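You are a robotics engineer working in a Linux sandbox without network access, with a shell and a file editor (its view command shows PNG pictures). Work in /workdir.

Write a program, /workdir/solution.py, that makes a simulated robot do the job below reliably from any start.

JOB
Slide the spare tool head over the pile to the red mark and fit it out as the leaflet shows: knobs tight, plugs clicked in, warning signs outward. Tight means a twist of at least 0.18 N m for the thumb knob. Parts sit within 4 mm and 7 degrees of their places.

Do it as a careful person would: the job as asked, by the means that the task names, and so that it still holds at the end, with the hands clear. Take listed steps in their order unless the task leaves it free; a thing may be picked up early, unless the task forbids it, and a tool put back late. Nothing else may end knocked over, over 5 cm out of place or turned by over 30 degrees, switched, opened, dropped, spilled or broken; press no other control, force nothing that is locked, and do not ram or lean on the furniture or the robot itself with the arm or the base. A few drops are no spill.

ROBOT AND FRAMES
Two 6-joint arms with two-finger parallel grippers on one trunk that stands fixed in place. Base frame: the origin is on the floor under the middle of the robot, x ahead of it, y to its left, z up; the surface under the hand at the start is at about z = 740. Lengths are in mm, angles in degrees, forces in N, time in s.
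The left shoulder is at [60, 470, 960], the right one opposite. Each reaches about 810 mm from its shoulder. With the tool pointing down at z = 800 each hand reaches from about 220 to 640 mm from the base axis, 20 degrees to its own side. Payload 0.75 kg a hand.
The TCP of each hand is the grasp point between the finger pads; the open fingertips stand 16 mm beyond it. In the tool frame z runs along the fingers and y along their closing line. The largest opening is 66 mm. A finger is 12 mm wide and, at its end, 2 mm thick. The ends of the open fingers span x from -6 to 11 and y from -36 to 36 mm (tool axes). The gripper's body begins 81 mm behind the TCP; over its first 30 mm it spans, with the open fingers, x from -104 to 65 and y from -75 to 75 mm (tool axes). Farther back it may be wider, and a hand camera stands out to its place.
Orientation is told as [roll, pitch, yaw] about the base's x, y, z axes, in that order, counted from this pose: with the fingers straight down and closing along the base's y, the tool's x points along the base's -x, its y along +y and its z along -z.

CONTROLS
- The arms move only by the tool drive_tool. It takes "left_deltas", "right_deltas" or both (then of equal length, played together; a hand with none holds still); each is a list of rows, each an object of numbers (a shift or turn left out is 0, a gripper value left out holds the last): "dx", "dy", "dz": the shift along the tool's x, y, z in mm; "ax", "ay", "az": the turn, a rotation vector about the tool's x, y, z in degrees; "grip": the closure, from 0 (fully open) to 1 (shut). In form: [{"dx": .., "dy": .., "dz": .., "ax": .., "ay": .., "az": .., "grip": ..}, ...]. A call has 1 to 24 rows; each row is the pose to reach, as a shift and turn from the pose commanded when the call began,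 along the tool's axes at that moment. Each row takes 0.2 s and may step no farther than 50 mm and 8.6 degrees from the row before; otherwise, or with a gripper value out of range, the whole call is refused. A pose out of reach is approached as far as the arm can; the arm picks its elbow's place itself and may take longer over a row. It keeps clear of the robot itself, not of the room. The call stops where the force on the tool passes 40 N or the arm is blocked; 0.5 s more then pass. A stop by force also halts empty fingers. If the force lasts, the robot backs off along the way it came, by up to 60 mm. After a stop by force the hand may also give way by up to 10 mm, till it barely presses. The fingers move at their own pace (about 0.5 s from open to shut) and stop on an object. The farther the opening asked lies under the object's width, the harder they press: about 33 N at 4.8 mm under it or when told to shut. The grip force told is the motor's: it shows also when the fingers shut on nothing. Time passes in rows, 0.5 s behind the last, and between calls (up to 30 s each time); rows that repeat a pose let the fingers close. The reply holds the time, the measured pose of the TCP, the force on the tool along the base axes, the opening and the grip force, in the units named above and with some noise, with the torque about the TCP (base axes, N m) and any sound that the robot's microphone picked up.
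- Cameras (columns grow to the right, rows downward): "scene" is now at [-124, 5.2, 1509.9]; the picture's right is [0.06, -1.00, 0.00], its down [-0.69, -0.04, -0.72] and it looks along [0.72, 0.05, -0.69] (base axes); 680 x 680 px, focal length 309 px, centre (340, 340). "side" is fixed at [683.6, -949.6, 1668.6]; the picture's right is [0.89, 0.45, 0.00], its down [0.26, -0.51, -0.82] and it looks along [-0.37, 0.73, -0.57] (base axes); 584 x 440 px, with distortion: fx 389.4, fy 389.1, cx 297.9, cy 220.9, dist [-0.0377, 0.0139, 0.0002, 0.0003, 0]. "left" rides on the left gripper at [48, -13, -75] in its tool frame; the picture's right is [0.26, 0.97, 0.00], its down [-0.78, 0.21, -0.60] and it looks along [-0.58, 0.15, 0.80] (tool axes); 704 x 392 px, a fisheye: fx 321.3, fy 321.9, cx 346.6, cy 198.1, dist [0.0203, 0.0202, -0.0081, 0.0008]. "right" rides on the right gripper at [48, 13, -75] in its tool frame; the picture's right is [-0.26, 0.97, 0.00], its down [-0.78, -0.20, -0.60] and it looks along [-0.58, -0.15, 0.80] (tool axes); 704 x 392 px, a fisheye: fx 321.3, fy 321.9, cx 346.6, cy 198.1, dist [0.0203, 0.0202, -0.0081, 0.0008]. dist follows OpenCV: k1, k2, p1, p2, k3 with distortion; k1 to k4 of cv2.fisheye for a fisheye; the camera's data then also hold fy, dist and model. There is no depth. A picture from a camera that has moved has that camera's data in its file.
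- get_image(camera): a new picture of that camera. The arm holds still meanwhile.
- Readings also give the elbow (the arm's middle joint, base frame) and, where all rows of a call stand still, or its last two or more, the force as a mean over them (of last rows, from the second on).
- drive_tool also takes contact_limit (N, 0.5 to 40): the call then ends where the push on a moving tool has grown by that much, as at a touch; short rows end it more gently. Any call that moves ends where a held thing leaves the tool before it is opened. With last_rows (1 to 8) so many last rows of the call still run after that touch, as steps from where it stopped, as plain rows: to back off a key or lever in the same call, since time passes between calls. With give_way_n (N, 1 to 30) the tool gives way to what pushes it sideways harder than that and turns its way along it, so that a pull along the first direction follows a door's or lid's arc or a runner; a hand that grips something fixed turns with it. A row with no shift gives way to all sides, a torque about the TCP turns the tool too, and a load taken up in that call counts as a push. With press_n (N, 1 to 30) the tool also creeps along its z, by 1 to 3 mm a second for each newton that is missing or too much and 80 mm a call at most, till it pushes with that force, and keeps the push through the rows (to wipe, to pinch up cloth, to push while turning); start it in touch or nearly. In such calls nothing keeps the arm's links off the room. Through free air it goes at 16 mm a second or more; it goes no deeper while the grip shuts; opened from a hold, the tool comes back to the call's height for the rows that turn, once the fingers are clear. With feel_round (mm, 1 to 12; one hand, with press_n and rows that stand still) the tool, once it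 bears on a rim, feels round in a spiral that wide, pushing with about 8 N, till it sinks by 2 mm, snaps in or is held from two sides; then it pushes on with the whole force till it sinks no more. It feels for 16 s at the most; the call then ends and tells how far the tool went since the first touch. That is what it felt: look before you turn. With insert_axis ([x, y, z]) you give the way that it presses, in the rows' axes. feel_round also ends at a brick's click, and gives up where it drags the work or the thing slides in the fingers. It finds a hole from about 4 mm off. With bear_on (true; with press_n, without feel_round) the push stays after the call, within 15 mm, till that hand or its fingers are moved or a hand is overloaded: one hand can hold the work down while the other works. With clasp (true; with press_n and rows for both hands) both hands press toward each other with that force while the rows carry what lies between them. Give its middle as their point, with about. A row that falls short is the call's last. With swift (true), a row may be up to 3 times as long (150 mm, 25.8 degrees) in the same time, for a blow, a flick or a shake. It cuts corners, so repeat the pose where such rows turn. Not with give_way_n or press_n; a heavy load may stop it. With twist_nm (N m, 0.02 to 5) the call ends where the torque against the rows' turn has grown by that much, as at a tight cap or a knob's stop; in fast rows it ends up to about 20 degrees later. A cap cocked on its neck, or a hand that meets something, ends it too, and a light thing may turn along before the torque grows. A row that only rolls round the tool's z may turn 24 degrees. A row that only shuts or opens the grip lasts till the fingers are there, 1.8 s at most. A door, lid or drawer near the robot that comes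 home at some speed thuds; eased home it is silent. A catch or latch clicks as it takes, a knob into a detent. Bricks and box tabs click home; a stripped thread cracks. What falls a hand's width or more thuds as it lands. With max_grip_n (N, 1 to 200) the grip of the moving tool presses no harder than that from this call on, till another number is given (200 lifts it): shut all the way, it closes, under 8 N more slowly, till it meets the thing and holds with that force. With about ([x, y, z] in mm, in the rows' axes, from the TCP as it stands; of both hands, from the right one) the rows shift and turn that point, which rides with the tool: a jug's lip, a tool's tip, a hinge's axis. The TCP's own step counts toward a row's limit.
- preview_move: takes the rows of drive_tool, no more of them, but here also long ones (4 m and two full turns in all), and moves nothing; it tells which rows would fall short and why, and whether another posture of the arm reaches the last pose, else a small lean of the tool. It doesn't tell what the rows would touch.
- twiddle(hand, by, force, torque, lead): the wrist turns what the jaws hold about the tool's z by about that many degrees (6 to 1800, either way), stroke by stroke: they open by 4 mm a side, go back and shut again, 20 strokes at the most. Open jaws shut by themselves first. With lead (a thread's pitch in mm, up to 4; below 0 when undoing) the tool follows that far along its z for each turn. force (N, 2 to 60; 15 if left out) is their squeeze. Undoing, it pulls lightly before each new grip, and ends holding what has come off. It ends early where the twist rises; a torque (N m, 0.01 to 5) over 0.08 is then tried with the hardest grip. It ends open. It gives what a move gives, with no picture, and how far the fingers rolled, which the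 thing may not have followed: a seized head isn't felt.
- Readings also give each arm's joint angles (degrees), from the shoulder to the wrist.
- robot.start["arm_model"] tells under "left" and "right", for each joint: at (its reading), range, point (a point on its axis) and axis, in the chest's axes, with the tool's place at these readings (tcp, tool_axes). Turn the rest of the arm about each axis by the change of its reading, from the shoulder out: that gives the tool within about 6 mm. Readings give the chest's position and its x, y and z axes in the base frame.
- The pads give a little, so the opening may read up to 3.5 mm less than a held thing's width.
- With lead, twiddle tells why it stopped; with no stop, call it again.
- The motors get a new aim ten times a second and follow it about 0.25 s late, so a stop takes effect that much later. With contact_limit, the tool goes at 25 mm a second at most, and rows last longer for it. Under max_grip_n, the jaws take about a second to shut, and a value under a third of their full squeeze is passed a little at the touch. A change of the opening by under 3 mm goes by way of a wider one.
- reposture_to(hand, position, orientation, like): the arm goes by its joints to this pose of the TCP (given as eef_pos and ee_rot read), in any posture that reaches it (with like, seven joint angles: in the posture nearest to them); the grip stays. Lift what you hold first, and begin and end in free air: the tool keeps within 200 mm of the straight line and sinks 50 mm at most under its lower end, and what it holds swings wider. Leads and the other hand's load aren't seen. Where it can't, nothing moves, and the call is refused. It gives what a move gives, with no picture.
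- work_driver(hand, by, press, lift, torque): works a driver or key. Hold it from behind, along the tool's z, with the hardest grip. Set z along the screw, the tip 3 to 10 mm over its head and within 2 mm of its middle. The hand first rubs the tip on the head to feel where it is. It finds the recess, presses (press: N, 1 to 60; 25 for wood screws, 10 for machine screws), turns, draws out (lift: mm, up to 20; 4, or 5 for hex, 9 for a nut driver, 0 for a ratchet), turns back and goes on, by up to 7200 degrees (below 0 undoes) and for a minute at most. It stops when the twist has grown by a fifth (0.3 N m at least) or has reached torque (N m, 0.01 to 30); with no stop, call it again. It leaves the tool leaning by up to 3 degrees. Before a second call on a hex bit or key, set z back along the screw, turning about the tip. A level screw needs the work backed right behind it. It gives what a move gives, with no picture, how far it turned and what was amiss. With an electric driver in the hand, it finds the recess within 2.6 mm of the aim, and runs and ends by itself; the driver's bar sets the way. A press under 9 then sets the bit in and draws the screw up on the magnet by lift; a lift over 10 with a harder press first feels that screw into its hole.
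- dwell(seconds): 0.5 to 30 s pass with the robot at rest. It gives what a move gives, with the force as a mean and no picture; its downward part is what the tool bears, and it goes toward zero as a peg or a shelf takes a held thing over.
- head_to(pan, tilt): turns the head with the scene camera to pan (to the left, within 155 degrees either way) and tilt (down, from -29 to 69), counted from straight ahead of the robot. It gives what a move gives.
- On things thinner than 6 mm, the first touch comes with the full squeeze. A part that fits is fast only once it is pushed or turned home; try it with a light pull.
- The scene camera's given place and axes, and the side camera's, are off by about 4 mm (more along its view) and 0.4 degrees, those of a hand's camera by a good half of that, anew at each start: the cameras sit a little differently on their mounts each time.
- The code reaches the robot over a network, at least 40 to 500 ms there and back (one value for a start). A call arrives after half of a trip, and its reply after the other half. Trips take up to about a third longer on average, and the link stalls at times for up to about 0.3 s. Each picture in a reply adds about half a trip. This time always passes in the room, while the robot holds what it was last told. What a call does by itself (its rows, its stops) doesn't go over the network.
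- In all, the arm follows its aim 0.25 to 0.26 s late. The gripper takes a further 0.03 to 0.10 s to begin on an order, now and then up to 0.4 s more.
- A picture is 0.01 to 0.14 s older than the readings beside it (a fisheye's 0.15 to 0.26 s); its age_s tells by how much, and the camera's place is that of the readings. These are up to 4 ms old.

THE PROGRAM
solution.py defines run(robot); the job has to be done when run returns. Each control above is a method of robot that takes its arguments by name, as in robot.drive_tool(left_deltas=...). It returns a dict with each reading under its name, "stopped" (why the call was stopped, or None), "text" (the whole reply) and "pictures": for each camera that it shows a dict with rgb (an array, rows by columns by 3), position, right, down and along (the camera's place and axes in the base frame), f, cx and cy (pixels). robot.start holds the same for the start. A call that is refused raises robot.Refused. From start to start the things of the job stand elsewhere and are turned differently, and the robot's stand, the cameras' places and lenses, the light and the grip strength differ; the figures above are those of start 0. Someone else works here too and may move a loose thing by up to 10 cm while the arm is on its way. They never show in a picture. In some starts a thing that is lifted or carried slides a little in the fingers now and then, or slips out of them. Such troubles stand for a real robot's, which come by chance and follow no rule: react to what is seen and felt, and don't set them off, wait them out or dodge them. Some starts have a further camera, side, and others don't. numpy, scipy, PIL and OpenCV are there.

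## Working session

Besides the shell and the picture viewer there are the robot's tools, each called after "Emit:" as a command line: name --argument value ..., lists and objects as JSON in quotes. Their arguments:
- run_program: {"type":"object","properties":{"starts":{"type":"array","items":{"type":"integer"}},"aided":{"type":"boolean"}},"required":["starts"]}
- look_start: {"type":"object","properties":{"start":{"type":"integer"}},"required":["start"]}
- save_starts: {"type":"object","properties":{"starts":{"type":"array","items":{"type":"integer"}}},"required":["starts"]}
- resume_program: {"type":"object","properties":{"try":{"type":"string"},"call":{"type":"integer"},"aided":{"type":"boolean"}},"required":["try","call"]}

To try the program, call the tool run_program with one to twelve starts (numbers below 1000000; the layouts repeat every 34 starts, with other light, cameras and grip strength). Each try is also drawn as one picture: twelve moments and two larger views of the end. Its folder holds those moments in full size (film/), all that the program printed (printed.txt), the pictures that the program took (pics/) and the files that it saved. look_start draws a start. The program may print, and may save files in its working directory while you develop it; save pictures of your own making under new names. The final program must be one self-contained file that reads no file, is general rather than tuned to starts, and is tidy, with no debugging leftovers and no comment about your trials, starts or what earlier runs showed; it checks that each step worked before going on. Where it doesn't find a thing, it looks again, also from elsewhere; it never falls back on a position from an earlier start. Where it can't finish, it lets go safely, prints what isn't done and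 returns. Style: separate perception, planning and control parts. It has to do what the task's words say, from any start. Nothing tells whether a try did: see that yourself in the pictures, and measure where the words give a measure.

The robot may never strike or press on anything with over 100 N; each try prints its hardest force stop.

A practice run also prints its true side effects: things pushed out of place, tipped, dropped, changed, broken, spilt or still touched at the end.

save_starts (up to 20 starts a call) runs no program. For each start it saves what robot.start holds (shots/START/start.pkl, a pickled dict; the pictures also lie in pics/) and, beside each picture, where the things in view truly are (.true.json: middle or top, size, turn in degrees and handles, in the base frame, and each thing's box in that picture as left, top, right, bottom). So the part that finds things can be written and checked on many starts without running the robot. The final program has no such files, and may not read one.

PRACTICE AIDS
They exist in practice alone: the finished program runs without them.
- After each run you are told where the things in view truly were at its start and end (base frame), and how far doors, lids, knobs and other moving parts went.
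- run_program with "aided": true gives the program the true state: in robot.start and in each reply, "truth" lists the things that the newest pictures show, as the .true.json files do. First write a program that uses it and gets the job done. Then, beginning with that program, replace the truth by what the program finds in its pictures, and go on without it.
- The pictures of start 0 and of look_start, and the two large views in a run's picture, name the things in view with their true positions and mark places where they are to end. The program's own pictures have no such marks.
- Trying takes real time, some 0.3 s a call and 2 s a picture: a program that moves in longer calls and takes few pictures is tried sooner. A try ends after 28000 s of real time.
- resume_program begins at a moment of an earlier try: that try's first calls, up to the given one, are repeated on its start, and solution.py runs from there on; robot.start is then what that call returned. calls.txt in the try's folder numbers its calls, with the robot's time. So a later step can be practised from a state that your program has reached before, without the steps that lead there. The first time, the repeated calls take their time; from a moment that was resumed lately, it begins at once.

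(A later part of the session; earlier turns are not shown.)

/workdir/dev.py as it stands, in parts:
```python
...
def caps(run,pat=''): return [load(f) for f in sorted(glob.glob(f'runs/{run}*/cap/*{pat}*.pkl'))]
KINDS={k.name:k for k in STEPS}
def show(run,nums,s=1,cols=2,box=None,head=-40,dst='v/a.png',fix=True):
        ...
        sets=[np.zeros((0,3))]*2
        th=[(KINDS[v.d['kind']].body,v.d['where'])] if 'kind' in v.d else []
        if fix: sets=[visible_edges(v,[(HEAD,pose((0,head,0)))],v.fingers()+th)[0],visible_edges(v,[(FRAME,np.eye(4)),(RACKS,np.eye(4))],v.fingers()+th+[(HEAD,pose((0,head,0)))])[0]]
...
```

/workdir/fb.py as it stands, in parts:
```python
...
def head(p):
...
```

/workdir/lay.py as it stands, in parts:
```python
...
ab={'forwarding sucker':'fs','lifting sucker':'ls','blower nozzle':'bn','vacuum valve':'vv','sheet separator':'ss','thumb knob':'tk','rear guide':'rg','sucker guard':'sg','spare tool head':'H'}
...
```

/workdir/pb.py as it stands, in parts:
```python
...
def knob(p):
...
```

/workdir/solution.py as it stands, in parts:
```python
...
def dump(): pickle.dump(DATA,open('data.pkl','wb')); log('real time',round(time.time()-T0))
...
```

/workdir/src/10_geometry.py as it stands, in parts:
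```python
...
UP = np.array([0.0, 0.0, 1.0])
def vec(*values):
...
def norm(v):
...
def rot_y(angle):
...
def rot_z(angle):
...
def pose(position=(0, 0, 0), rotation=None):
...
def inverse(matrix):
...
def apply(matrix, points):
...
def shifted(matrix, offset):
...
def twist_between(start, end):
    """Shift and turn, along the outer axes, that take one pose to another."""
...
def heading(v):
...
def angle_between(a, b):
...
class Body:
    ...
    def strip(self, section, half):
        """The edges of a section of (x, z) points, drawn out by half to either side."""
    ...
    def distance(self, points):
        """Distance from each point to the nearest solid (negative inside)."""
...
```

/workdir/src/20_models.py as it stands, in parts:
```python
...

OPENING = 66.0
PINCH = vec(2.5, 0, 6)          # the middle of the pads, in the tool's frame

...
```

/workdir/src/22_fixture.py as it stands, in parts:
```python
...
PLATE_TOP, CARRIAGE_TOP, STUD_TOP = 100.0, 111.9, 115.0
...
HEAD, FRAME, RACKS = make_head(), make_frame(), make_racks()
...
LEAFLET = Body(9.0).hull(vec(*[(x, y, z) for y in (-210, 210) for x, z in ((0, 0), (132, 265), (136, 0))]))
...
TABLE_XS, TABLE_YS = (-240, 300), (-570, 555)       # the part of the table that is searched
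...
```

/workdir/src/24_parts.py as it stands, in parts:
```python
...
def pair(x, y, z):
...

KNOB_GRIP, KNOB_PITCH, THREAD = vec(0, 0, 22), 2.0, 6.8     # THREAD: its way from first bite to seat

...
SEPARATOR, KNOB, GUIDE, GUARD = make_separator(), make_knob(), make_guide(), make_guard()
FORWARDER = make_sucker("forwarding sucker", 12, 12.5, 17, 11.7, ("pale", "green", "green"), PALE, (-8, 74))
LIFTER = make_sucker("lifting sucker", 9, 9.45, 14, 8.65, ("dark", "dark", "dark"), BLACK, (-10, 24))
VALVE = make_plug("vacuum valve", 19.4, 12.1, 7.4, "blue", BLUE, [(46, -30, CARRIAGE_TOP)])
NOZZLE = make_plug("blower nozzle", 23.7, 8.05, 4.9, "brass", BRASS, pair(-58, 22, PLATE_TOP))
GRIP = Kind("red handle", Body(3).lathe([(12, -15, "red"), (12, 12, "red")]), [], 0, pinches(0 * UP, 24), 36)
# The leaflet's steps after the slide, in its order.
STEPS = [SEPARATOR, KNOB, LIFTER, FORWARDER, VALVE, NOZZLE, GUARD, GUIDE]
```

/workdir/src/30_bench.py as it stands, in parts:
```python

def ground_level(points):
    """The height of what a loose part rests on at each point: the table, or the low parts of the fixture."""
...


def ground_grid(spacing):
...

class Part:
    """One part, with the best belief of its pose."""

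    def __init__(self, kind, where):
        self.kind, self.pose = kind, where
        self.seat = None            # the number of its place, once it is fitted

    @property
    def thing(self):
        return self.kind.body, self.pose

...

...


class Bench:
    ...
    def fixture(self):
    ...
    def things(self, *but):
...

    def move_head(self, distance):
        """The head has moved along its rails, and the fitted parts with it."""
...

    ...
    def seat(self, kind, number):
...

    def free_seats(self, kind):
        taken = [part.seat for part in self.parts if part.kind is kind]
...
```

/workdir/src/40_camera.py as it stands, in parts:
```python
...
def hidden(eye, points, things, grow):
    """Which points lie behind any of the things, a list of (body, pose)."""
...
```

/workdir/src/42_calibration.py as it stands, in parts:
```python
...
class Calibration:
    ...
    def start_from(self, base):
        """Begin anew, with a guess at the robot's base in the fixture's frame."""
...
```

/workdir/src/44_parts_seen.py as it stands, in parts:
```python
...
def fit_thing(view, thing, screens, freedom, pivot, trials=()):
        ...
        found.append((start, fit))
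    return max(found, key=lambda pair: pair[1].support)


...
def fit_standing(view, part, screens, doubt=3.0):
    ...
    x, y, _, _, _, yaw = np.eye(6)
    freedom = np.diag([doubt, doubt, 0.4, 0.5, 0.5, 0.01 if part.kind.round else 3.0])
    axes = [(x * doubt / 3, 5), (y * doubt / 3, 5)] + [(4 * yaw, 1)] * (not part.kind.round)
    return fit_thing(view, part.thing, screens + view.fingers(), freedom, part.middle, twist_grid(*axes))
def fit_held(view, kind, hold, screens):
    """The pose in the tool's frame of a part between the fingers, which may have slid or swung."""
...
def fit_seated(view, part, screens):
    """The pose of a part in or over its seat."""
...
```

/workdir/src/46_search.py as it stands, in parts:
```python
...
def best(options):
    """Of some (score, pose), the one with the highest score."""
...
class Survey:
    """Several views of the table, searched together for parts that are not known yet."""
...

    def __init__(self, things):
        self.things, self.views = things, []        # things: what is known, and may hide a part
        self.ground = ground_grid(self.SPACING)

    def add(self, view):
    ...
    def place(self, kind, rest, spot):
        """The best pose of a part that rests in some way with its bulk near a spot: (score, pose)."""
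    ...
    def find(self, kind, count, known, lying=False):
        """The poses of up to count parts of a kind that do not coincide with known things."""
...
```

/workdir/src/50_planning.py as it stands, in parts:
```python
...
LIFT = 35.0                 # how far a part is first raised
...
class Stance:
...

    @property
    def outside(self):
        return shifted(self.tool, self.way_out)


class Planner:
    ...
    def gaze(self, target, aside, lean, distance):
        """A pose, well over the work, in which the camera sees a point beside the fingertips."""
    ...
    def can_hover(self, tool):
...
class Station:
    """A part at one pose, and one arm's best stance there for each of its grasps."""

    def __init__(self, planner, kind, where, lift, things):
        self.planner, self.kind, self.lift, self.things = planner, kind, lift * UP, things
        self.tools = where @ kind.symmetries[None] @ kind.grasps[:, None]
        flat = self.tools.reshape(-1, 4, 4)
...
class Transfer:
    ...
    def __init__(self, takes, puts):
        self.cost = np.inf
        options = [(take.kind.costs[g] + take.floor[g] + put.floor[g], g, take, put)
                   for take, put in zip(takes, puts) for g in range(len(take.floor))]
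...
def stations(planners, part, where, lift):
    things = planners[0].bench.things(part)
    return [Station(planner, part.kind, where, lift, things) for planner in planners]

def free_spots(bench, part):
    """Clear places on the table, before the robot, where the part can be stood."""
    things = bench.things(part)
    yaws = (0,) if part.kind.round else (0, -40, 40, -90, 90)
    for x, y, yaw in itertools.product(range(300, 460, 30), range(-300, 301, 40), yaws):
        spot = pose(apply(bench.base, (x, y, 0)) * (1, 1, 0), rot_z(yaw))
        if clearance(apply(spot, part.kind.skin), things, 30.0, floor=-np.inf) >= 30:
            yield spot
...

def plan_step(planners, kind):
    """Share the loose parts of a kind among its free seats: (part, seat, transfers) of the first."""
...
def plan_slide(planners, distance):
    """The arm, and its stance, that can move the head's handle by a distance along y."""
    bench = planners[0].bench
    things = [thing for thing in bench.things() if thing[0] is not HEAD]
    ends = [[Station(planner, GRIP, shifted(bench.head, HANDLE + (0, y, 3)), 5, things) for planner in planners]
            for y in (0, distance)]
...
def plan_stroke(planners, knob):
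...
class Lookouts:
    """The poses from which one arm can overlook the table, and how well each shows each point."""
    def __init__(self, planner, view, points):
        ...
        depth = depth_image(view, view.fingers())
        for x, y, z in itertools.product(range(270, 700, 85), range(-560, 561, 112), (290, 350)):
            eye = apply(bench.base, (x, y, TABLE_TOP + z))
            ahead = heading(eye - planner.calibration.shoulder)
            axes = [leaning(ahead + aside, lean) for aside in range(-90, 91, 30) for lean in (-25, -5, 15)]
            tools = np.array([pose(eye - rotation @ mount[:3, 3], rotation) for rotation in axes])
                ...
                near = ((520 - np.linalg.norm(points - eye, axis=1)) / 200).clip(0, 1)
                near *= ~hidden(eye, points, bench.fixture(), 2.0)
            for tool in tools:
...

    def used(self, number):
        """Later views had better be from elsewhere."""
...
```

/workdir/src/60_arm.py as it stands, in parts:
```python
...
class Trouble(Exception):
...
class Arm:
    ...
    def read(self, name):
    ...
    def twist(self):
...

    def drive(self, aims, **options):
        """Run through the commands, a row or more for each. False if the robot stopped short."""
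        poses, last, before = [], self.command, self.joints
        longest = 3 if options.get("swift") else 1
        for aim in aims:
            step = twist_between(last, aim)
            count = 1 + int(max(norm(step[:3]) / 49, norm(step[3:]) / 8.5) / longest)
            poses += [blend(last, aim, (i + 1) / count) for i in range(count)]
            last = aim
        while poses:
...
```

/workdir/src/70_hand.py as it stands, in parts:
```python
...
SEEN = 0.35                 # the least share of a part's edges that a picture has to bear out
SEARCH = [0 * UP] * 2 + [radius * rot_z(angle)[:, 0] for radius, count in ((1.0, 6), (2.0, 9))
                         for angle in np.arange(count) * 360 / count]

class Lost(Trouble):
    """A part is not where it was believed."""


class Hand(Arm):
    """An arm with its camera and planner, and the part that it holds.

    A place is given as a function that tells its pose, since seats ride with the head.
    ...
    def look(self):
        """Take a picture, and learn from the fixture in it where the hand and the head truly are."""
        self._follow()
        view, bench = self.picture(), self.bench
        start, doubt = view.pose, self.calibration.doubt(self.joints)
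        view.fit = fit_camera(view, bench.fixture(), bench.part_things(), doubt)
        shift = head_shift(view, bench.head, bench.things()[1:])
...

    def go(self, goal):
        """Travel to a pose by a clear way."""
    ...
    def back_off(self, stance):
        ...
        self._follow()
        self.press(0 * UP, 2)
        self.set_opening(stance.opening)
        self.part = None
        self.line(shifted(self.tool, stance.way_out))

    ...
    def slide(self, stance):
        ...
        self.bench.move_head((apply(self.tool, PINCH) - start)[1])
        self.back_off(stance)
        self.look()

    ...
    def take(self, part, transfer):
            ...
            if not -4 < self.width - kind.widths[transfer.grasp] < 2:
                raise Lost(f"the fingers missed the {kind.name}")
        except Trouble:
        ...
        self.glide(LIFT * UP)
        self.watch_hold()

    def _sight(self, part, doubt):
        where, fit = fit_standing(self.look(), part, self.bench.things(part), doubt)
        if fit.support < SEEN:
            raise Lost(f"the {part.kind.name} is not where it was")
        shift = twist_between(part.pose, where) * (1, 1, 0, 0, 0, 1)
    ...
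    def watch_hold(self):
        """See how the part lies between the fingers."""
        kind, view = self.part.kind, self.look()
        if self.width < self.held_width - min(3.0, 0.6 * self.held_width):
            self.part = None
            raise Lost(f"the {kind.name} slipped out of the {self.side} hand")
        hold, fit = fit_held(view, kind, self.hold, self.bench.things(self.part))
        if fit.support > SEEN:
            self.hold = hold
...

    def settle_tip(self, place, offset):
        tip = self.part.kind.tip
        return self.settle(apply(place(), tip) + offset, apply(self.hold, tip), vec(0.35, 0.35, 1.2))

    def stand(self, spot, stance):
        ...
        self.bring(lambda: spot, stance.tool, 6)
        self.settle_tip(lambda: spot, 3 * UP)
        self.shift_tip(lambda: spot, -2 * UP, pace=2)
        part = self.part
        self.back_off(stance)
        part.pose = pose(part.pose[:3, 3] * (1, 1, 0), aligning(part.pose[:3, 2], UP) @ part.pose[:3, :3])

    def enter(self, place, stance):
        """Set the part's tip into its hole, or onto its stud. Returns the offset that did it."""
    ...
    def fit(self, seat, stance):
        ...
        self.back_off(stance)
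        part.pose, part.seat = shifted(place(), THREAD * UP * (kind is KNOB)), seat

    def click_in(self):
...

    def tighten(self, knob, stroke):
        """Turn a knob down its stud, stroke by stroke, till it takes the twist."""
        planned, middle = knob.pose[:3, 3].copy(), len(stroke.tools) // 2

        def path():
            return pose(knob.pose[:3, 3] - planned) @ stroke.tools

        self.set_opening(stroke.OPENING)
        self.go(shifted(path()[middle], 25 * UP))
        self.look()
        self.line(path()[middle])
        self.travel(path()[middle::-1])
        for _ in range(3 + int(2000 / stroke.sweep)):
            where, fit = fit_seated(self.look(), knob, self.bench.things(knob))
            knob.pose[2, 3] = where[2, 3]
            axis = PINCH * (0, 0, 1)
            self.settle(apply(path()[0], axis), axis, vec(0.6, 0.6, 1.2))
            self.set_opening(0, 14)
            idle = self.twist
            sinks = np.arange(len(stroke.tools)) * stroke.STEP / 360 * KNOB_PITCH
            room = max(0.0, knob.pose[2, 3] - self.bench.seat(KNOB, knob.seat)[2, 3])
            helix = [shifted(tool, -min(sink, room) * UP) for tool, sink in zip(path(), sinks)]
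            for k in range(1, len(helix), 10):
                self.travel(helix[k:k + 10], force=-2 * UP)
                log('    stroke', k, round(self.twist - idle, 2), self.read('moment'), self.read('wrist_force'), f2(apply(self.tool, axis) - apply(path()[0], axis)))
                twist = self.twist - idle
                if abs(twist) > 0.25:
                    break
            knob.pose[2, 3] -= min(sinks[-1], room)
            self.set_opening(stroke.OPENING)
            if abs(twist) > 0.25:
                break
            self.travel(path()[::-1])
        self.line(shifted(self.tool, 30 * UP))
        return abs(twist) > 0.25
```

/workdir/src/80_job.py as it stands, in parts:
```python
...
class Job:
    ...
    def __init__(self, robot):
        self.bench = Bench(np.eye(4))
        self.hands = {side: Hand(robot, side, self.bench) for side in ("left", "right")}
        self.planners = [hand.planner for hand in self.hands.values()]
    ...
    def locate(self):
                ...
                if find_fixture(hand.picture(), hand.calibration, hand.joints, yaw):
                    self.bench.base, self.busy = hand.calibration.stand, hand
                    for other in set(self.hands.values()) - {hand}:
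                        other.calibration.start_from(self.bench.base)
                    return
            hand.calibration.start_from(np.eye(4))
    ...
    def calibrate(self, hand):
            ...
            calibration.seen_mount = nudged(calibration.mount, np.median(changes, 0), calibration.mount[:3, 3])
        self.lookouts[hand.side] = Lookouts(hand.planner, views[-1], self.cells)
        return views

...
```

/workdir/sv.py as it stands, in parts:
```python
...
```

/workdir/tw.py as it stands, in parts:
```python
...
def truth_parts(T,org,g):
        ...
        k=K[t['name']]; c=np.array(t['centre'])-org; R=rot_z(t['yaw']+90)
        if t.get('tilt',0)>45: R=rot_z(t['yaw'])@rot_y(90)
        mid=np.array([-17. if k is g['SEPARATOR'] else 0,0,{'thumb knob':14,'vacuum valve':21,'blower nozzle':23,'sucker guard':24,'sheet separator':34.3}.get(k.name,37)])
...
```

View /workdir/v/a.png

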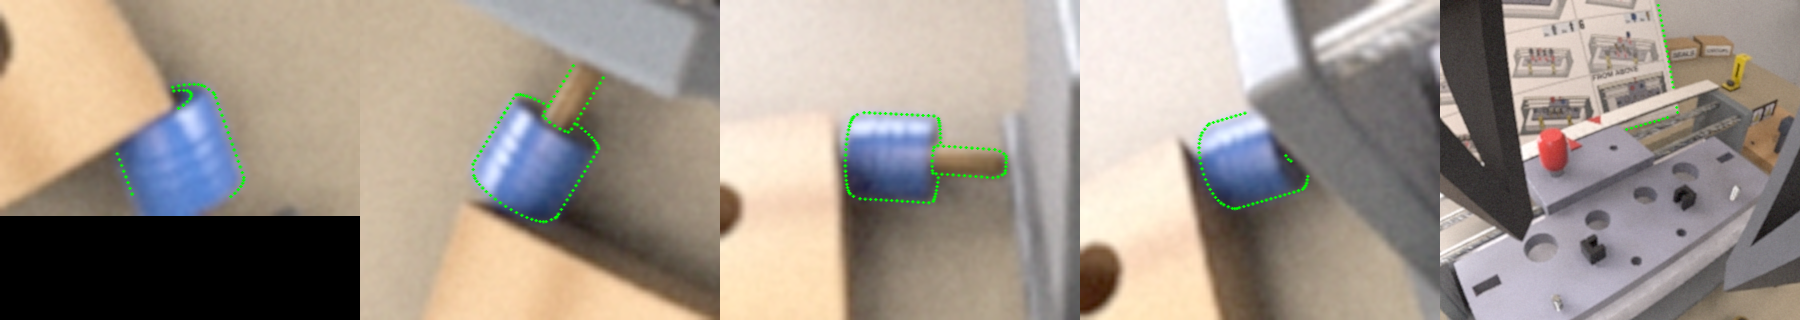

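```bash
cd /workdir
grep -E "stroke|tight" runs/021_start3/log.txt | cut -c1-110 | awk 'NR%2==1' | tail -42
```

```text
  stroke right 12 144.0
    stroke 11 -0.03 [0.44, -0.17, 0.06] [-14.7, -23.3, -0.6] [ 2.2 -1.1 -2.2]
    stroke 11 0.08 [0.22, -0.17, 0.1] [-14.0, -23.8, 3.3] [ 2.7 -0.7  2.4]
    stroke 11 0.04 [0.23, -0.05, 0.12] [-12.0, -19.2, 0.0] [ 2.9 -1.5 -1.8]
    stroke 11 -0.02 [-0.43, 0.25, -0.08] [10.5, 12.7, 11.2] [ 2.5 -0.6 -1.6]
    stroke 11 0.03 [0.26, -0.24, 0.11] [-14.9, -24.0, 1.3] [ 3.4 -2.2  0.5]
    stroke 11 -0.03 [0.33, -0.14, 0.1] [-14.2, -23.2, 0.4] [ 2.4 -0.9 -0.9]
    stroke 11 0.02 [0.26, -0.26, 0.1] [-14.6, -23.9, 0.9] [ 2.2 -1.3  0.6]
    stroke 11 -0.04 [0.41, -0.23, 0.11] [-14.5, -23.1, 0.2] [ 2.6 -1.9 -1.4]
    stroke 11 0.05 [0.37, -0.13, 0.11] [-15.5, -26.0, -0.2] [ 1.7 -1.9 -1.9]
    stroke 11 -0.01 [0.28, -0.19, 0.1] [-15.6, -26.5, 0.9] [ 1.6 -2.4 -1.2]
    stroke 11 0.03 [0.27, -0.09, 0.12] [-14.5, -23.8, 4.3] [ 2.2 -1.2  3.6]
    stroke 11 0.02 [0.36, -0.09, 0.1] [-15.7, -26.1, 1.7] [ 2.4 -2.6 -0.5]
    stroke 11 0.01 [0.28, -0.08, 0.1] [-13.4, -23.1, 2.0] [ 2.1 -1.6  0.9]
    stroke 11 0.11 [0.39, -0.12, 0.13] [-15.5, -26.1, 0.4] [ 1.6 -1.8 -2.3]
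    stroke 11 0.03 [0.33, -0.11, 0.15] [-14.4, -25.1, 0.5] [ 1.7 -2.9 -2.1]
    stroke 11 0.17 [0.2, -0.08, 0.26] [-15.5, -25.1, 0.9] [ 2.3 -2.1 -1.7]
  stroke left 0 304.0
    stroke 11 0.11 [0.02, 0.02, 0.06] [-6.9, 5.8, 1.6] [-1.5  0.9 -0.3]
    stroke 31 0.1 [-0.11, -0.06, 0.07] [0.4, 0.9, -0.6] [ 0.9  1.4 -0.7]
    stroke 11 0.1 [-0.37, -0.21, 0.12] [-9.7, 7.1, 0.5] [-1.3  0.2 -0.4]
    stroke 31 0.08 [0.12, 0.04, 0.05] [0.9, -0.3, 0.8] [-0.   1.9 -0.7]
    stroke 11 0.15 [-0.24, -0.13, 0.13] [-8.0, 4.7, 2.5] [-1.5  0.3 -0.3]
    stroke 31 0.09 [0.13, 0.26, 0.02] [5.4, -4.0, 4.0] [ 0.5  1.3 -0.8]
    stroke 11 0.07 [-0.07, -0.38, 0.12] [-10.6, 6.1, 0.0] [-1.5  0.1 -0. ]
    stroke 31 -0.02 [0.16, 0.17, -0.03] [0.0, 0.5, 0.7] [ 0.4  1.7 -0.5]
    stroke 11 0.08 [0.03, -0.01, 0.06] [-5.1, 3.1, 2.5] [-1.8  0.3 -0.2]
    stroke 31 0.11 [0.27, 0.28, 0.05] [3.2, -1.5, 1.9] [ 0.4  1.4 -0.6]
    stroke 11 0.06 [-0.06, -0.22, 0.03] [-7.2, 3.8, 1.6] [-2.   0.3 -1. ]
    stroke 31 0.16 [0.3, 0.28, 0.08] [3.2, -1.7, 1.2] [ 0.5  1.4 -1.1]
    stroke 11 0.01 [-0.33, -0.22, 0.1] [-11.1, 7.5, 0.4] [-2.1 -0.2 -0.8]
    stroke 31 0.01 [0.0, 0.16, 0.05] [-1.2, 1.4, -0.1] [ 0.4  1.5 -1. ]
  tight True [('sheet se', '[ -77. -132.   69.]', -91.0, 0), ('sheet se', '[-77.  41.  69.]', -90.0, 0), ('thu
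```

```bash
cd /workdir && python - <<'EOF'
p='src/24_parts.py'; s=open(p).read()
s=s.replace("STEPS = [SEPARATOR, KNOB, LIFTER, FORWARDER, VALVE, NOZZLE, GUARD, GUIDE]","STEPS = [[SEPARATOR], [KNOB], [LIFTER, FORWARDER], [VALVE, NOZZLE], [GUARD, GUIDE]]\nKINDS = sum(STEPS, [])")
s=s.replace("vec(0, 0, 22), 2.0, 6.8","vec(0, 0, 22), 1.25, 6.8")
open(p,'w').write(s)
import re,glob
for p in ('tw.py','p1.py'): s=open(p).read().replace("STEPS","KINDS"); open(p,'w').write(s)
p='dev.py'; s=open(p).read().replace("KINDS={k.name:k for k in STEPS}","BYNAME={k.name:k for k in KINDS}").replace("KINDS[v.d","BYNAME[v.d"); open(p,'w').write(s)
p='tw.py'; s=open(p).read().replace("R=rot_z(t['yaw'])@rot_y(90)","R=rot_z(t['yaw']-90)@rot_y(90)"); open(p,'w').write(s)

p='src/30_bench.py'; s=open(p).read()
a=s.index("def ground_level"); b=s.index("class Part:")
s=s[:a]+s[b:]
s=s.replace("""        self.seat = None            # the number of its place, once it is fitted
""","""        self.seat = None            # the number of its place, once it is fitted
        self.fast = False           # whether it has clicked in, or been turned tight
        self.mishaps = {side: np.zeros(len(kind.grasps)) for side in SIDES}     # by hand and grasp
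""")
s=s.replace("""    @property
    def tilt(self):
        return angle_between(self.pose[:3, 2], UP)
""","""    @property
    def shows_yaw(self):
        return not self.kind.round or self.pose[2, 2] < 0.9
""")
s=s.replace("    def move_head(",'''    def ground(self, spacing):
        """A grid of points on what a loose part can rest on: the table, the racks and the like."""
        x, y = np.meshgrid(np.arange(*TABLE_XS, spacing), np.arange(*TABLE_YS, spacing), indexing="ij")
        points = np.stack([x, y, 0 * x], -1)
        for body, where in self.fixture():
            for corners in body.hull_corners[:2]:
                low, high = apply(where, [corners.min(0), corners.max(0)])
                points[((points > low) & (points < high))[..., :2].all(-1) & (points[..., 2] < high[2]), 2] = high[2]
        return points

    def move_head(''')
s=s.replace("    def free_seats(",'''    def missing(self, kind):
        return len(kind.seats) - sum(part.kind is kind for part in self.parts)

    def free_seats(''')
open(p,'w').write(s)
p='src/20_models.py'; s=open(p).read()
s=s.replace("OPENING = 66.0\n",'SIDES = ("left", "right")\nOPENING = 66.0\n'); open(p,'w').write(s)

p='src/46_search.py'; s=open(p).read()
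s=s.replace("""    def __init__(self, things):
        self.things, self.views = things, []        # things: what is known, and may hide a part
        self.ground = ground_grid(self.SPACING)
""","""    def __init__(self, bench):
        self.things, self.views = bench.things(), []        # things: what may hide a part
        self.ground = bench.ground(self.SPACING)
""")
open(p,'w').write(s)

p='src/44_parts_seen.py'; s=open(p).read()
s=s.replace("""    return max(found, key=lambda pair: pair[1].support)
""","""    merits = [fit.support * min(1.0, fit.count / 60) + 0.06 * (k == 0) for k, (_, fit) in enumerate(found)]
    return found[int(np.argmax(merits))]
""")
s=s.replace("""0.5, 0.5, 0.01 if part.kind.round else 3.0])
    axes = [(x * doubt / 3, 5), (y * doubt / 3, 5)] + [(4 * yaw, 1)] * (not part.kind.round)""","""0.5, 0.5, 3.0 if part.shows_yaw else 0.01])
    axes = [(x * doubt / 3, 5), (y * doubt / 3, 5)] + [(4 * yaw, 1)] * part.shows_yaw""")
open(p,'w').write(s)

p='src/50_planning.py'; s=open(p).read()
s=s.replace("""    def __init__(self, planner, kind, where, lift, things):
        self.planner, self.kind, self.lift, self.things = planner, kind, lift * UP, things
""","""    def __init__(self, planner, part, where, lift, things):
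        kind = self.kind = part.kind
        self.planner, self.lift, self.things = planner, lift * UP, things
        self.costs = kind.costs + 2 * part.mishaps[planner.side]
""")
s=s.replace("take.kind.costs","take.costs").replace("Station(planner, part.kind, where","Station(planner, part, where").replace("Station(planner, GRIP, shifted","Station(planner, handle, shifted")
s=s.replace("""    things = [thing for thing in bench.things() if thing[0] is not HEAD]
""","""    handle, things = Part(GRIP, bench.head), [thing for thing in bench.things() if thing[0] is not HEAD]
""")
s=s.replace("""    for x, y, yaw in itertools.product(range(300, 460, 30), range(-300, 301, 40), yaws):
        spot = pose(apply(bench.base, (x, y, 0)) * (1, 1, 0), rot_z(yaw))
""","""    for x, y, yaw in itertools.product(range(-195, -110, 25), range(-320, 321, 40), yaws):
        spot = pose((x, apply(bench.base, (400, y, 0))[1], 0), rot_z(yaw))
""")
s=s.replace("def plan_step(",'''def plan_rest(planner, part, grasp):
    """A spot on the table where the arm can stand the part that it holds, and its stance; or None."""
    spots = sorted(free_spots(planner.bench, part), key=lambda spot: norm(spot[:3, 3] - part.pose[:3, 3]))
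    for spot in spots:
        stance = stations([planner], part, spot, LIFT)[0].stance(grasp)
        if stance.cost < 2.5:
            return spot, stance
    return None


def plan_step(''')
s=s.replace("(0, -40, 40, -90, 90)","(0, -40, 40, -90, 90)")
s=s.replace("range(270, 700, 85), range(-560, 561, 112), (290, 350)","range(270, 790, 85), range(-560, 561, 112), (250, 330)").replace("for lean in (-25, -5, 15)]","for lean in (-25, -5, 15, 35)]")
s=s.replace("near *= ~hidden(eye, points, bench.fixture(), 2.0)","near *= ~hidden(eye, points, bench.fixture(), 2.0)")
open(p,'w').write(s)

p='src/70_hand.py'; s=open(p).read()
s=s.replace('''class Lost(Trouble):
    """A part is not where it was believed."""
''','''class Lost(Trouble):
    """A part is not where it was believed."""

    def __init__(self, part, how):
        super().__init__(f"the {part.kind.name} {how}")
        self.part = part
''')
s=s.replace('''    def go(self, goal):''','''    def drive(self, aims, **options):
        done = super().drive(aims, **options)
        self._follow()
        if self.part and self.width < self.held_width - min(3.0, 0.6 * self.held_width):
            part, self.part = self.part, None
            raise Lost(part, f"slipped out of the {self.side} hand")
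        return done

    def go(self, goal):''')
s=s.replace("""        self._follow()
        self.press(0 * UP, 2)
        self.set_opening(stance.opening)
""","""        self.press(0 * UP, 2)
        self.part = None
        self.set_opening(stance.opening)
""").replace("""        self.set_opening(stance.opening)
        self.part = None
""","""        self.set_opening(stance.opening)
""")
s=s.replace('raise Lost(f"the fingers missed the {kind.name}")','raise Lost(part, "was missed by the fingers")').replace('raise Lost(f"the {part.kind.name} is not where it was")','raise Lost(part, "is not where it was")')
s=s.replace("""        kind, view = self.part.kind, self.look()
        if self.width < self.held_width - min(3.0, 0.6 * self.held_width):
            self.part = None
            raise Lost(f"the {kind.name} slipped out of the {self.side} hand")
        hold, fit = fit_held(view, kind, self.hold, self.bench.things(self.part))
""","""        hold, fit = fit_held(self.look(), self.part.kind, self.hold, self.bench.things(self.part))
""")
s=s.replace("""        self.settle_tip(lambda: spot, 3 * UP)
        self.shift_tip(lambda: spot, -2 * UP, pace=2)
        part = self.part
        self.back_off(stance)
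""","""        for height in (3.0, 1.0):
            self.settle_tip(lambda: spot, height * UP, 2.0)
        part, self.part = self.part, None
        self.set_opening(stance.opening)
        self.back_off(stance)
""")
s=s.replace("def settle_tip(self, place, offset):","def settle_tip(self, place, offset, slack=0.35):").replace("vec(0.35, 0.35, 1.2))","vec(slack, slack, 1.2))")
s=s.replace("""        part.pose, part.seat = shifted(place(), THREAD * UP * (kind is KNOB)), seat
""","""        part.pose, part.seat, part.fast = shifted(place(), THREAD * UP * (kind is KNOB)), seat, self.clicked
""")
s=s.replace("""        self.watch_hold()
        self.back_off(stance)
        part.pose, part.seat""","""        self.back_off(stance)
        part.pose, part.seat""")
a=s.index("    def tighten")
s=s[:a]+'''    def tighten(self, knob, stroke):
        """Turn a knob down its stud, stroke by stroke, till it takes the twist."""
        planned, middle = knob.pose[:3, 3].copy(), len(stroke.tools) // 2

        def path():
            return pose(knob.pose[:3, 3] - planned) @ stroke.tools

        self.set_opening(stroke.OPENING)
        self.go(shifted(path()[middle], 25 * UP))
        self.look()
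        self.line(path()[middle])
        try:
            self.travel(path()[middle::-1], swift=True)
            for _ in range(3 + int(3000 / stroke.sweep)):
                self._sight_knob(knob)
                knob.fast = self._stroke(knob, path(), stroke)
                self.set_opening(stroke.OPENING)
                if knob.fast:
                    return
                self.travel(path()[::-1], swift=True)
            raise Trouble("a thumb knob did not come tight")
        finally:
            self.set_opening(stroke.OPENING)
            self.line(shifted(self.tool, 30 * UP))

    def _sight_knob(self, knob):
        where, fit = fit_seated(self.look(), knob, self.bench.things(knob))
        height = where[2, 3] - self.bench.seat(KNOB, knob.seat)[2, 3]
        if fit.support > SEEN and -1.5 < height < THREAD + 3:
            knob.pose[2, 3] = where[2, 3]

    def _stroke(self, knob, tools, stroke):
        """Grip the knob and turn it along the poses. True once the twist is that of a tight knob."""
        axis = PINCH * (0, 0, 1)
        self.settle(apply(tools[0], axis), axis, vec(0.6, 0.6, 1.2))
        self.set_opening(0, KNOB_SQUEEZE)
        if abs(self.width - KNOB.widths[0]) > 4.5:
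            raise Lost(knob, "is not on its stud")
        room = max(0.0, knob.pose[2, 3] - self.bench.seat(KNOB, knob.seat)[2, 3])
        sinks = np.minimum(np.arange(len(tools)) * stroke.STEP / 360 * KNOB_PITCH, room)
        knob.pose[2, 3] -= sinks[-1]
        helix = [shifted(tool, -sink * UP) for tool, sink in zip(tools, sinks)]
        for some in np.array_split(helix[1:], 1 + len(helix) // (8 if room < 2.5 else 24)):
            self.travel(some, force=-2 * UP)
            if self.twist > KNOB_TWIST and room < 3.5:
                return True
        return False
'''
s=s.replace("SEARCH = [0","KNOB_SQUEEZE, KNOB_TWIST = 33, 0.45     # N, and the N m that the wrist reads on a tight knob\nSEARCH = [0")
open(p,'w').write(s)

p='src/80_job.py'; s=open(p).read()
s=s.replace('for side in ("left", "right")}','for side in SIDES}')
s=s.replace("""                    self.bench.base, self.busy = hand.calibration.stand, hand
                    for other in set(self.hands.values()) - {hand}:
                        other.calibration.start_from(self.bench.base)
""","""                    self.bench.base, self.busy = hand.calibration.stand, hand
""")
s=s.replace("""        self.lookouts[hand.side] = Lookouts(hand.planner, views[-1], self.cells)
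""","""        self.bench.base = calibration.stand
        self.lookouts[hand.side] = Lookouts(hand.planner, views[-1], self.cells)
""")
s+='''
    def survey(self):
        """Calibrate each hand, overlook the table with it, and find the leaflet and all parts."""
        cells = self.bench.ground(25).reshape(-1, 3) + 20 * UP
        self.cells = cells[(apply(inverse(self.bench.base), cells)[:, 0] < 810)
                           & (LEAFLET.distance(cells - (220, -80, 0)) > 0)]
        survey, wishes = Survey(self.bench), np.ones(len(self.cells), np.float32)
        for side in sorted(SIDES, key=lambda side: side != self.busy.side):
            if self.hands[side] is not self.busy:
                self.hands[side].calibration.start_from(self.bench.base)
            for view in self.calibrate(self.use(side)):
                survey.add(view)
            for _ in range(7):
                survey.add(self.overlook(side, wishes))
        leaflet = survey.leaflet()
        if leaflet is not None:
            self.bench.leaflet = LEAFLET, leaflet
        self.search(survey, wishes)

    def search(self, survey, wishes):
        """Find the parts that are missing, with more and more views."""
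        bench = self.bench
        for round_ in range(7):
            for lying, kind in itertools.product((False, True) if round_ else (False,), KINDS[::-1]):
                if survey.views and bench.missing(kind):
                    known = bench.things() + [bench.leaflet]
                    bench.parts += [Part(kind, where) for where in survey.find(kind, bench.missing(kind), known, lying)]
            if not any(map(bench.missing, KINDS)):
                return
            side = max(SIDES, key=lambda side: self.lookouts[side].best(wishes)[1] * (1.3 if side == self.busy.side else 1))
            for _ in range(3):
                survey.add(self.overlook(side, wishes))

    def search_again(self, part):
        """Forget where a part was, and look for it, first of all near there."""
        self.bench.parts.remove(part)
        for lookouts in self.lookouts.values():
            lookouts.forget()
        distances = np.linalg.norm((self.cells - part.middle)[:, :2], axis=1)
        self.search(Survey(self.bench), np.float32(0.02 + np.exp(-0.5 * (distances / 90) ** 2)))

    # -- checking --------------------------------------------------------------------

    def gazes(self, target):
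        """Views of a point of the head from the front, with the nearer hand."""
        side = min(SIDES, key=lambda side: norm(self.hands[side].calibration.shoulder - target))
        hand = self.use(side)
        hand.set_opening(OPENING)
        ahead = heading(target - hand.calibration.shoulder)
        for aside, lean in ((-ahead, 25), (0, 15), (-ahead / 2, 35), (-1.5 * ahead, 15)):
            tool = hand.planner.gaze(target, aside, lean, 190)
            if hand.planner.can_hover(tool):
                hand.go(tool)
                yield hand.look()

    def check(self, part, views):
        """See that a part sits in its seat. If it is there but sits badly, it counts as loose again."""
        kind, seen = part.kind, None
        for view in views:
            where, fit = fit_seated(view, part, self.bench.things(part))
            if fit.support > SEEN and fit.count > 40:
                miss = twist_between(part.pose, where)
                if norm(miss[:3]) < 2.5 and norm(miss[3:]) < 6:
                    return
                seen = max(seen or (0, None), (fit.support, where), key=lambda pair: pair[0])
        if seen is None:
            raise Lost(part, "is not in its seat")
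        part.pose, part.seat, part.fast = seen[1], None, False
        raise Trouble(f"the {kind.name} sits badly")

    # -- the steps -------------------------------------------------------------------

    def slide_head(self, slack):
        for _ in range(4):
            if abs(self.bench.head_miss) <= slack:
                return
            transfer = plan_slide(self.planners, self.bench.head_miss)
            if transfer.cost == np.inf:
                break
            self.use(transfer.side).slide(transfer.take)
        raise Trouble("the head does not stand at the mark")

    def move(self, part, seat, transfers):
        """Make the first of the transfers: into the seat, or else onto the table."""
        transfer = transfers[0]
        hand = self.use(transfer.side)
        try:
            hand.take(part, transfer)
            if len(transfers) > 1:
                return hand.stand(transfer.place, transfer.put)
            hand.fit(seat, transfer.put)
            self.check(part, itertools.chain([hand.look()], self.gazes(part.middle)))
        except Trouble:
            part.mishaps[hand.side][transfer.grasp] += 1
            if hand.part:
                hand.put_away(transfer.grasp)
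            raise

    def advance(self, kind):
        """Do the next thing for the parts of a kind. False when there is nothing more to be done."""
        slack = [part for part in self.bench.parts if part.kind is KNOB and part.seat is not None and not part.fast]
        if slack:
            stroke = plan_stroke(self.planners, slack[0])
            if stroke.cost == np.inf:
                return False
            self.use(stroke.side).tighten(slack[0], stroke)
            return True
        plan = plan_step(self.planners, kind)
        if plan:
            self.slide_head(2.5)
            self.move(*plan_step(self.planners, kind) if self.head_moved() else plan)
        return plan is not None

    def fit_all(self, kind):
        troubles = 0
        while troubles < 8:
            try:
                if not self.advance(kind):
                    return
            except Trouble as trouble:
                print(f"Trying again: {trouble}.")
                troubles += 1
                if isinstance(trouble, Lost):
                    self.search_again(trouble.part)

    def undone(self, kinds=KINDS):
        """What is still to be done, in words."""
        left = [f"{len(self.bench.free_seats(kind))} x {kind.name} not fitted"
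                for kind in kinds if self.bench.free_seats(kind)]
        return left + [f"a {part.kind.name} is not fast" for part in self.bench.parts
                       if part.kind in kinds and part.seat is not None and not part.fast
                       and (part.kind is KNOB or part.kind.clicks)]

    def work(self):
        self.locate()
        self.survey()
        self.slide_head(1.5)
        for step in STEPS:
            for kind in step:
                self.fit_all(kind)
            if self.undone(step):
                return
        self.slide_head(1.8)


def run(robot):
    job = Job(robot)
    try:
        job.work()
    except (Trouble, robot.Refused) as trouble:
        print(f"Stopped: {trouble}.")
    if job.busy:
        job.busy.park()
    undone = job.undone()
    print("Not done: " + "; ".join(undone) + "." if undone else "The head stands at the mark and is fitted out.")
'''
s=s.replace("""        plan = plan_step(self.planners, kind)
        if plan:
            self.slide_head(2.5)
            self.move(*plan_step(self.planners, kind) if self.head_moved() else plan)
""","""        self.slide_head(2.5)
        plan = plan_step(self.planners, kind)
        if plan:
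            self.move(*plan)
""")
open(p,'w').write(s)
p='src/50_planning.py'; s=open(p).read()
s=s.replace('''    def used(self, number):''','''    def forget(self):
        self.worth[:] = 1

    def used(self, number):''')
open(p,'w').write(s)
p='src/70_hand.py'; s=open(p).read()
s=s.replace("    def enter(self",'''    def put_away(self, grasp):
        """Raise the held part clear of the head, and stand it on the table."""
        self.glide(max(0.0, PLATE_TOP + 25 - self.part.pose[2, 3]) * UP * (self.part.pose[2, 3] > 20))
        self.watch_hold()
        rest = plan_rest(self.planner, self.part, grasp)
        if rest is None:
            raise Trouble(f"there is no room to put the {self.part.kind.name} down")
        self.stand(*rest)

    def enter(self''')
open(p,'w').write(s)
EOF
cat > e1.py <<'EOF'
# experiment harness (dev only)
import os,pickle,sys,time,traceback
sys.path.insert(0,'/workdir')
from lay import ab
np.set_printoptions(suppress=True,precision=2,linewidth=170)
N=[0]; _log=open('log.txt','w')
def log(*a): print(*a,file=_log,flush=True)
def f2(x): return '['+' '.join(f'{v:.1f}' for v in np.ravel(x))+']'
def snd(r): return [l[:200] for l in r['text'].split('\n') if l and not l.startswith(('left_','right_','time_s','chest','head pan','stops so far','left joints','right joints'))]
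def save(v,tag,**extra):
    os.makedirs('cap',exist_ok=True); N[0]+=1
    pickle.dump(dict(rgb=v.rgb,focal=v.focal,centre=v.centre,warp=v.warp,pose=v.pose,mount=v.mount,width=v.width,head=JOB[0].bench.head[1,3],**extra),open(f'cap/{N[0]:03d}_{tag}.pkl','wb')); return N[0]
def wrap_(owner,name,after=None,before=None):
    f=getattr(owner,name) if not isinstance(owner,dict) else owner[name]
    def g(*a,**k):
        if before: before(*a,**k)
        r=f(*a,**k)
        if after: after(r,*a,**k)
        return r
    if isinstance(owner,dict): owner[name]=g
    else: setattr(owner,name,g)
G=globals(); JOB=[None]; T0=time.time(); _print=print
def print(*a,**k):
    if 'file' not in k: log('>>>',*a)
    _print(*a,**k)
def now(): return max(h.reading['time_s'] for h in JOB[0].hands.values())
def _held(r,v,kind,hold,screens):
    h,f=r; p=pose(apply(inverse(hold),PINCH)); n=save(v,'held',kind=kind.name,where=v.tool@h)
    log(f'   [{n}] held',f2(twist_between(hold@p,h@p)),round(f.support,2),f.count,'cam',v.fit and round(v.fit.support,2),'w',v.width)
wrap_(G,'fit_held',_held)
def _stand(r,v,part,screens,*x,**k):
    w,f=r; n=save(v,'pre',kind=part.kind.name,where=w); log(f'   [{n}] pre',f2(twist_between(part.pose,w)),round(f.support,2),f.count,'cam',v.fit and (round(v.fit.support,2),v.fit.count))
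wrap_(G,'fit_standing',_stand)
def _drive(r,a,*x,**k):
    s=snd(a.reading)
    if s: log('   !',a.side,a.reading['time_s'],s)
wrap_(Arm,'drive',_drive)
wrap_(Hand,'shift_tip',lambda r,a,place,off,*x,**k: log('   tip to',f2(off),f2(a.tip_miss(place)),a.read('wrist_force')))
wrap_(Hand,'settle_tip',lambda r,a,place,off,*x,**k: log('   settle',f2(off),f2(a.tip_miss(place)-off)))
def _seated(r,v,part,screens):
    w,f=r; n=save(v,'seated',kind=part.kind.name,where=w); log(f'   [{n}] seated',ab[part.kind.name],f2(twist_between(part.pose,w)),'z',round(w[2,3],1),round(f.support,2),f.count,'cam',v.fit and round(v.fit.support,2))
wrap_(G,'fit_seated',_seated)
wrap_(Bench,'move_head',lambda r,b,d:log('   HEAD moved',round(d,1),'to',round(b.head[1,3],1)))
wrap_(Arm,'press',lambda r,a,F,*x:norm(F) and log('   press',F[2],a.read('wrist_force'),f2(a.tool[:3,3])))
wrap_(Arm,'travel',lambda r,a,T,force=0*UP,**k:norm(force) and log('    twist',round(a.twist,2),a.read('wrist_force'),a.width,a.read('finger_force')))
wrap_(Job,'__init__',lambda r,j,robot:JOB.__setitem__(0,j))
wrap_(Job,'locate',lambda r,j:log('located',j.busy.side,now(),f2(j.bench.base[:3,3])))
wrap_(Job,'calibrate',lambda V,j,h:log('cal',h.side,[v.fit and round(v.fit.support,2) for v in V],f2(h.calibration.errors[:6])))
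wrap_(Survey,'add',lambda r,s,v:save(v,'sv',fit=v.fit and v.fit.support))
wrap_(Job,'search',lambda r,j,s,w:log('== searched',len(s.views),N[0],now(),' '.join(ab[p.kind.name]+f2(p.pose[:3,3].round()).replace('.0','')+'L'*int(p.pose[2,2]<.9) for p in j.bench.parts if p.seat is None),'missing',[ab[k.name] for k in KINDS if j.bench.missing(k)]))
def _st(s): return f"{angle_between(s.tool[:3,2],-UP):.0f}/{heading(-s.tool[:2,0]):.0f}"
wrap_(Job,'move',before=lambda j,part,seat,ts:log('==',ab[part.kind.name],seat,ts[0].side,len(ts),'g',ts[0].grasp,_st(ts[0].take),_st(ts[0].put),'cost',round(ts[0].cost,1),'t',now()))
wrap_(Hand,'tighten',before=lambda a,k,st:log('== tighten',st.side,st.lean,st.sweep,'t',now()))
wrap_(Hand,'slide',before=lambda a,st:log('== slide',a.side,_st(st),'t',now()))
_run=run
def run(robot):
    try: _run(robot)
    except Exception: log(traceback.format_exc())
    log('real time',round(time.time()-T0),'robot',now())
EOF
cat > lg.py <<'EOF'
"summary of runs: python lg.py RUN"
import sys,glob,re
for d in sorted(glob.glob(f'runs/{sys.argv[1]}*')):
    out=[]; cur=None
    for l in open(d+'/log.txt'):
        if l.startswith('== searched'): out.append('S('+l.split()[2]+l[l.index('missing')+7:].strip().replace('[]','')+')')
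        elif l.startswith('== slide'): out.append('slide')
        elif l.startswith('== tighten'): w=l.split(); cur=[f'T{w[2][0]}{w[3]}',0,'']; out.append(cur)
        elif l.startswith('=='): w=l.split(); cur=[w[1]+w[2]+w[3][0]+'+'*(int(w[4])-1),0,'']; out.append(cur)
        elif l.startswith('>>>'): out.append('<'+l[4:].strip().replace('Trying again: ','')+'>')
        elif 'tip to' in l and cur and cur[0][0]!='T':
            m=re.findall(r'-?\d+\.\d',l); 
            if prev.startswith('   settle'): cur[1]+=1
        elif 'twist' in l and cur: cur[2]=':'+l.split()[1]
        elif l.startswith('   !') and 'snap' not in l: out.append('!'+l[l.index('['):][:70].strip())
        elif l.startswith('real') or 'Error' in l: out.append(l.strip())
        prev=l
    print(d[5:],' '.join(o if isinstance(o,str) else o[0]+(f'x{o[1]}' if o[1]>1 else '')+o[2] for o in out))
EOF
python build.py e1.py && python -c "import solution"; rm -f log.txt
```

```text
2336 lines
```

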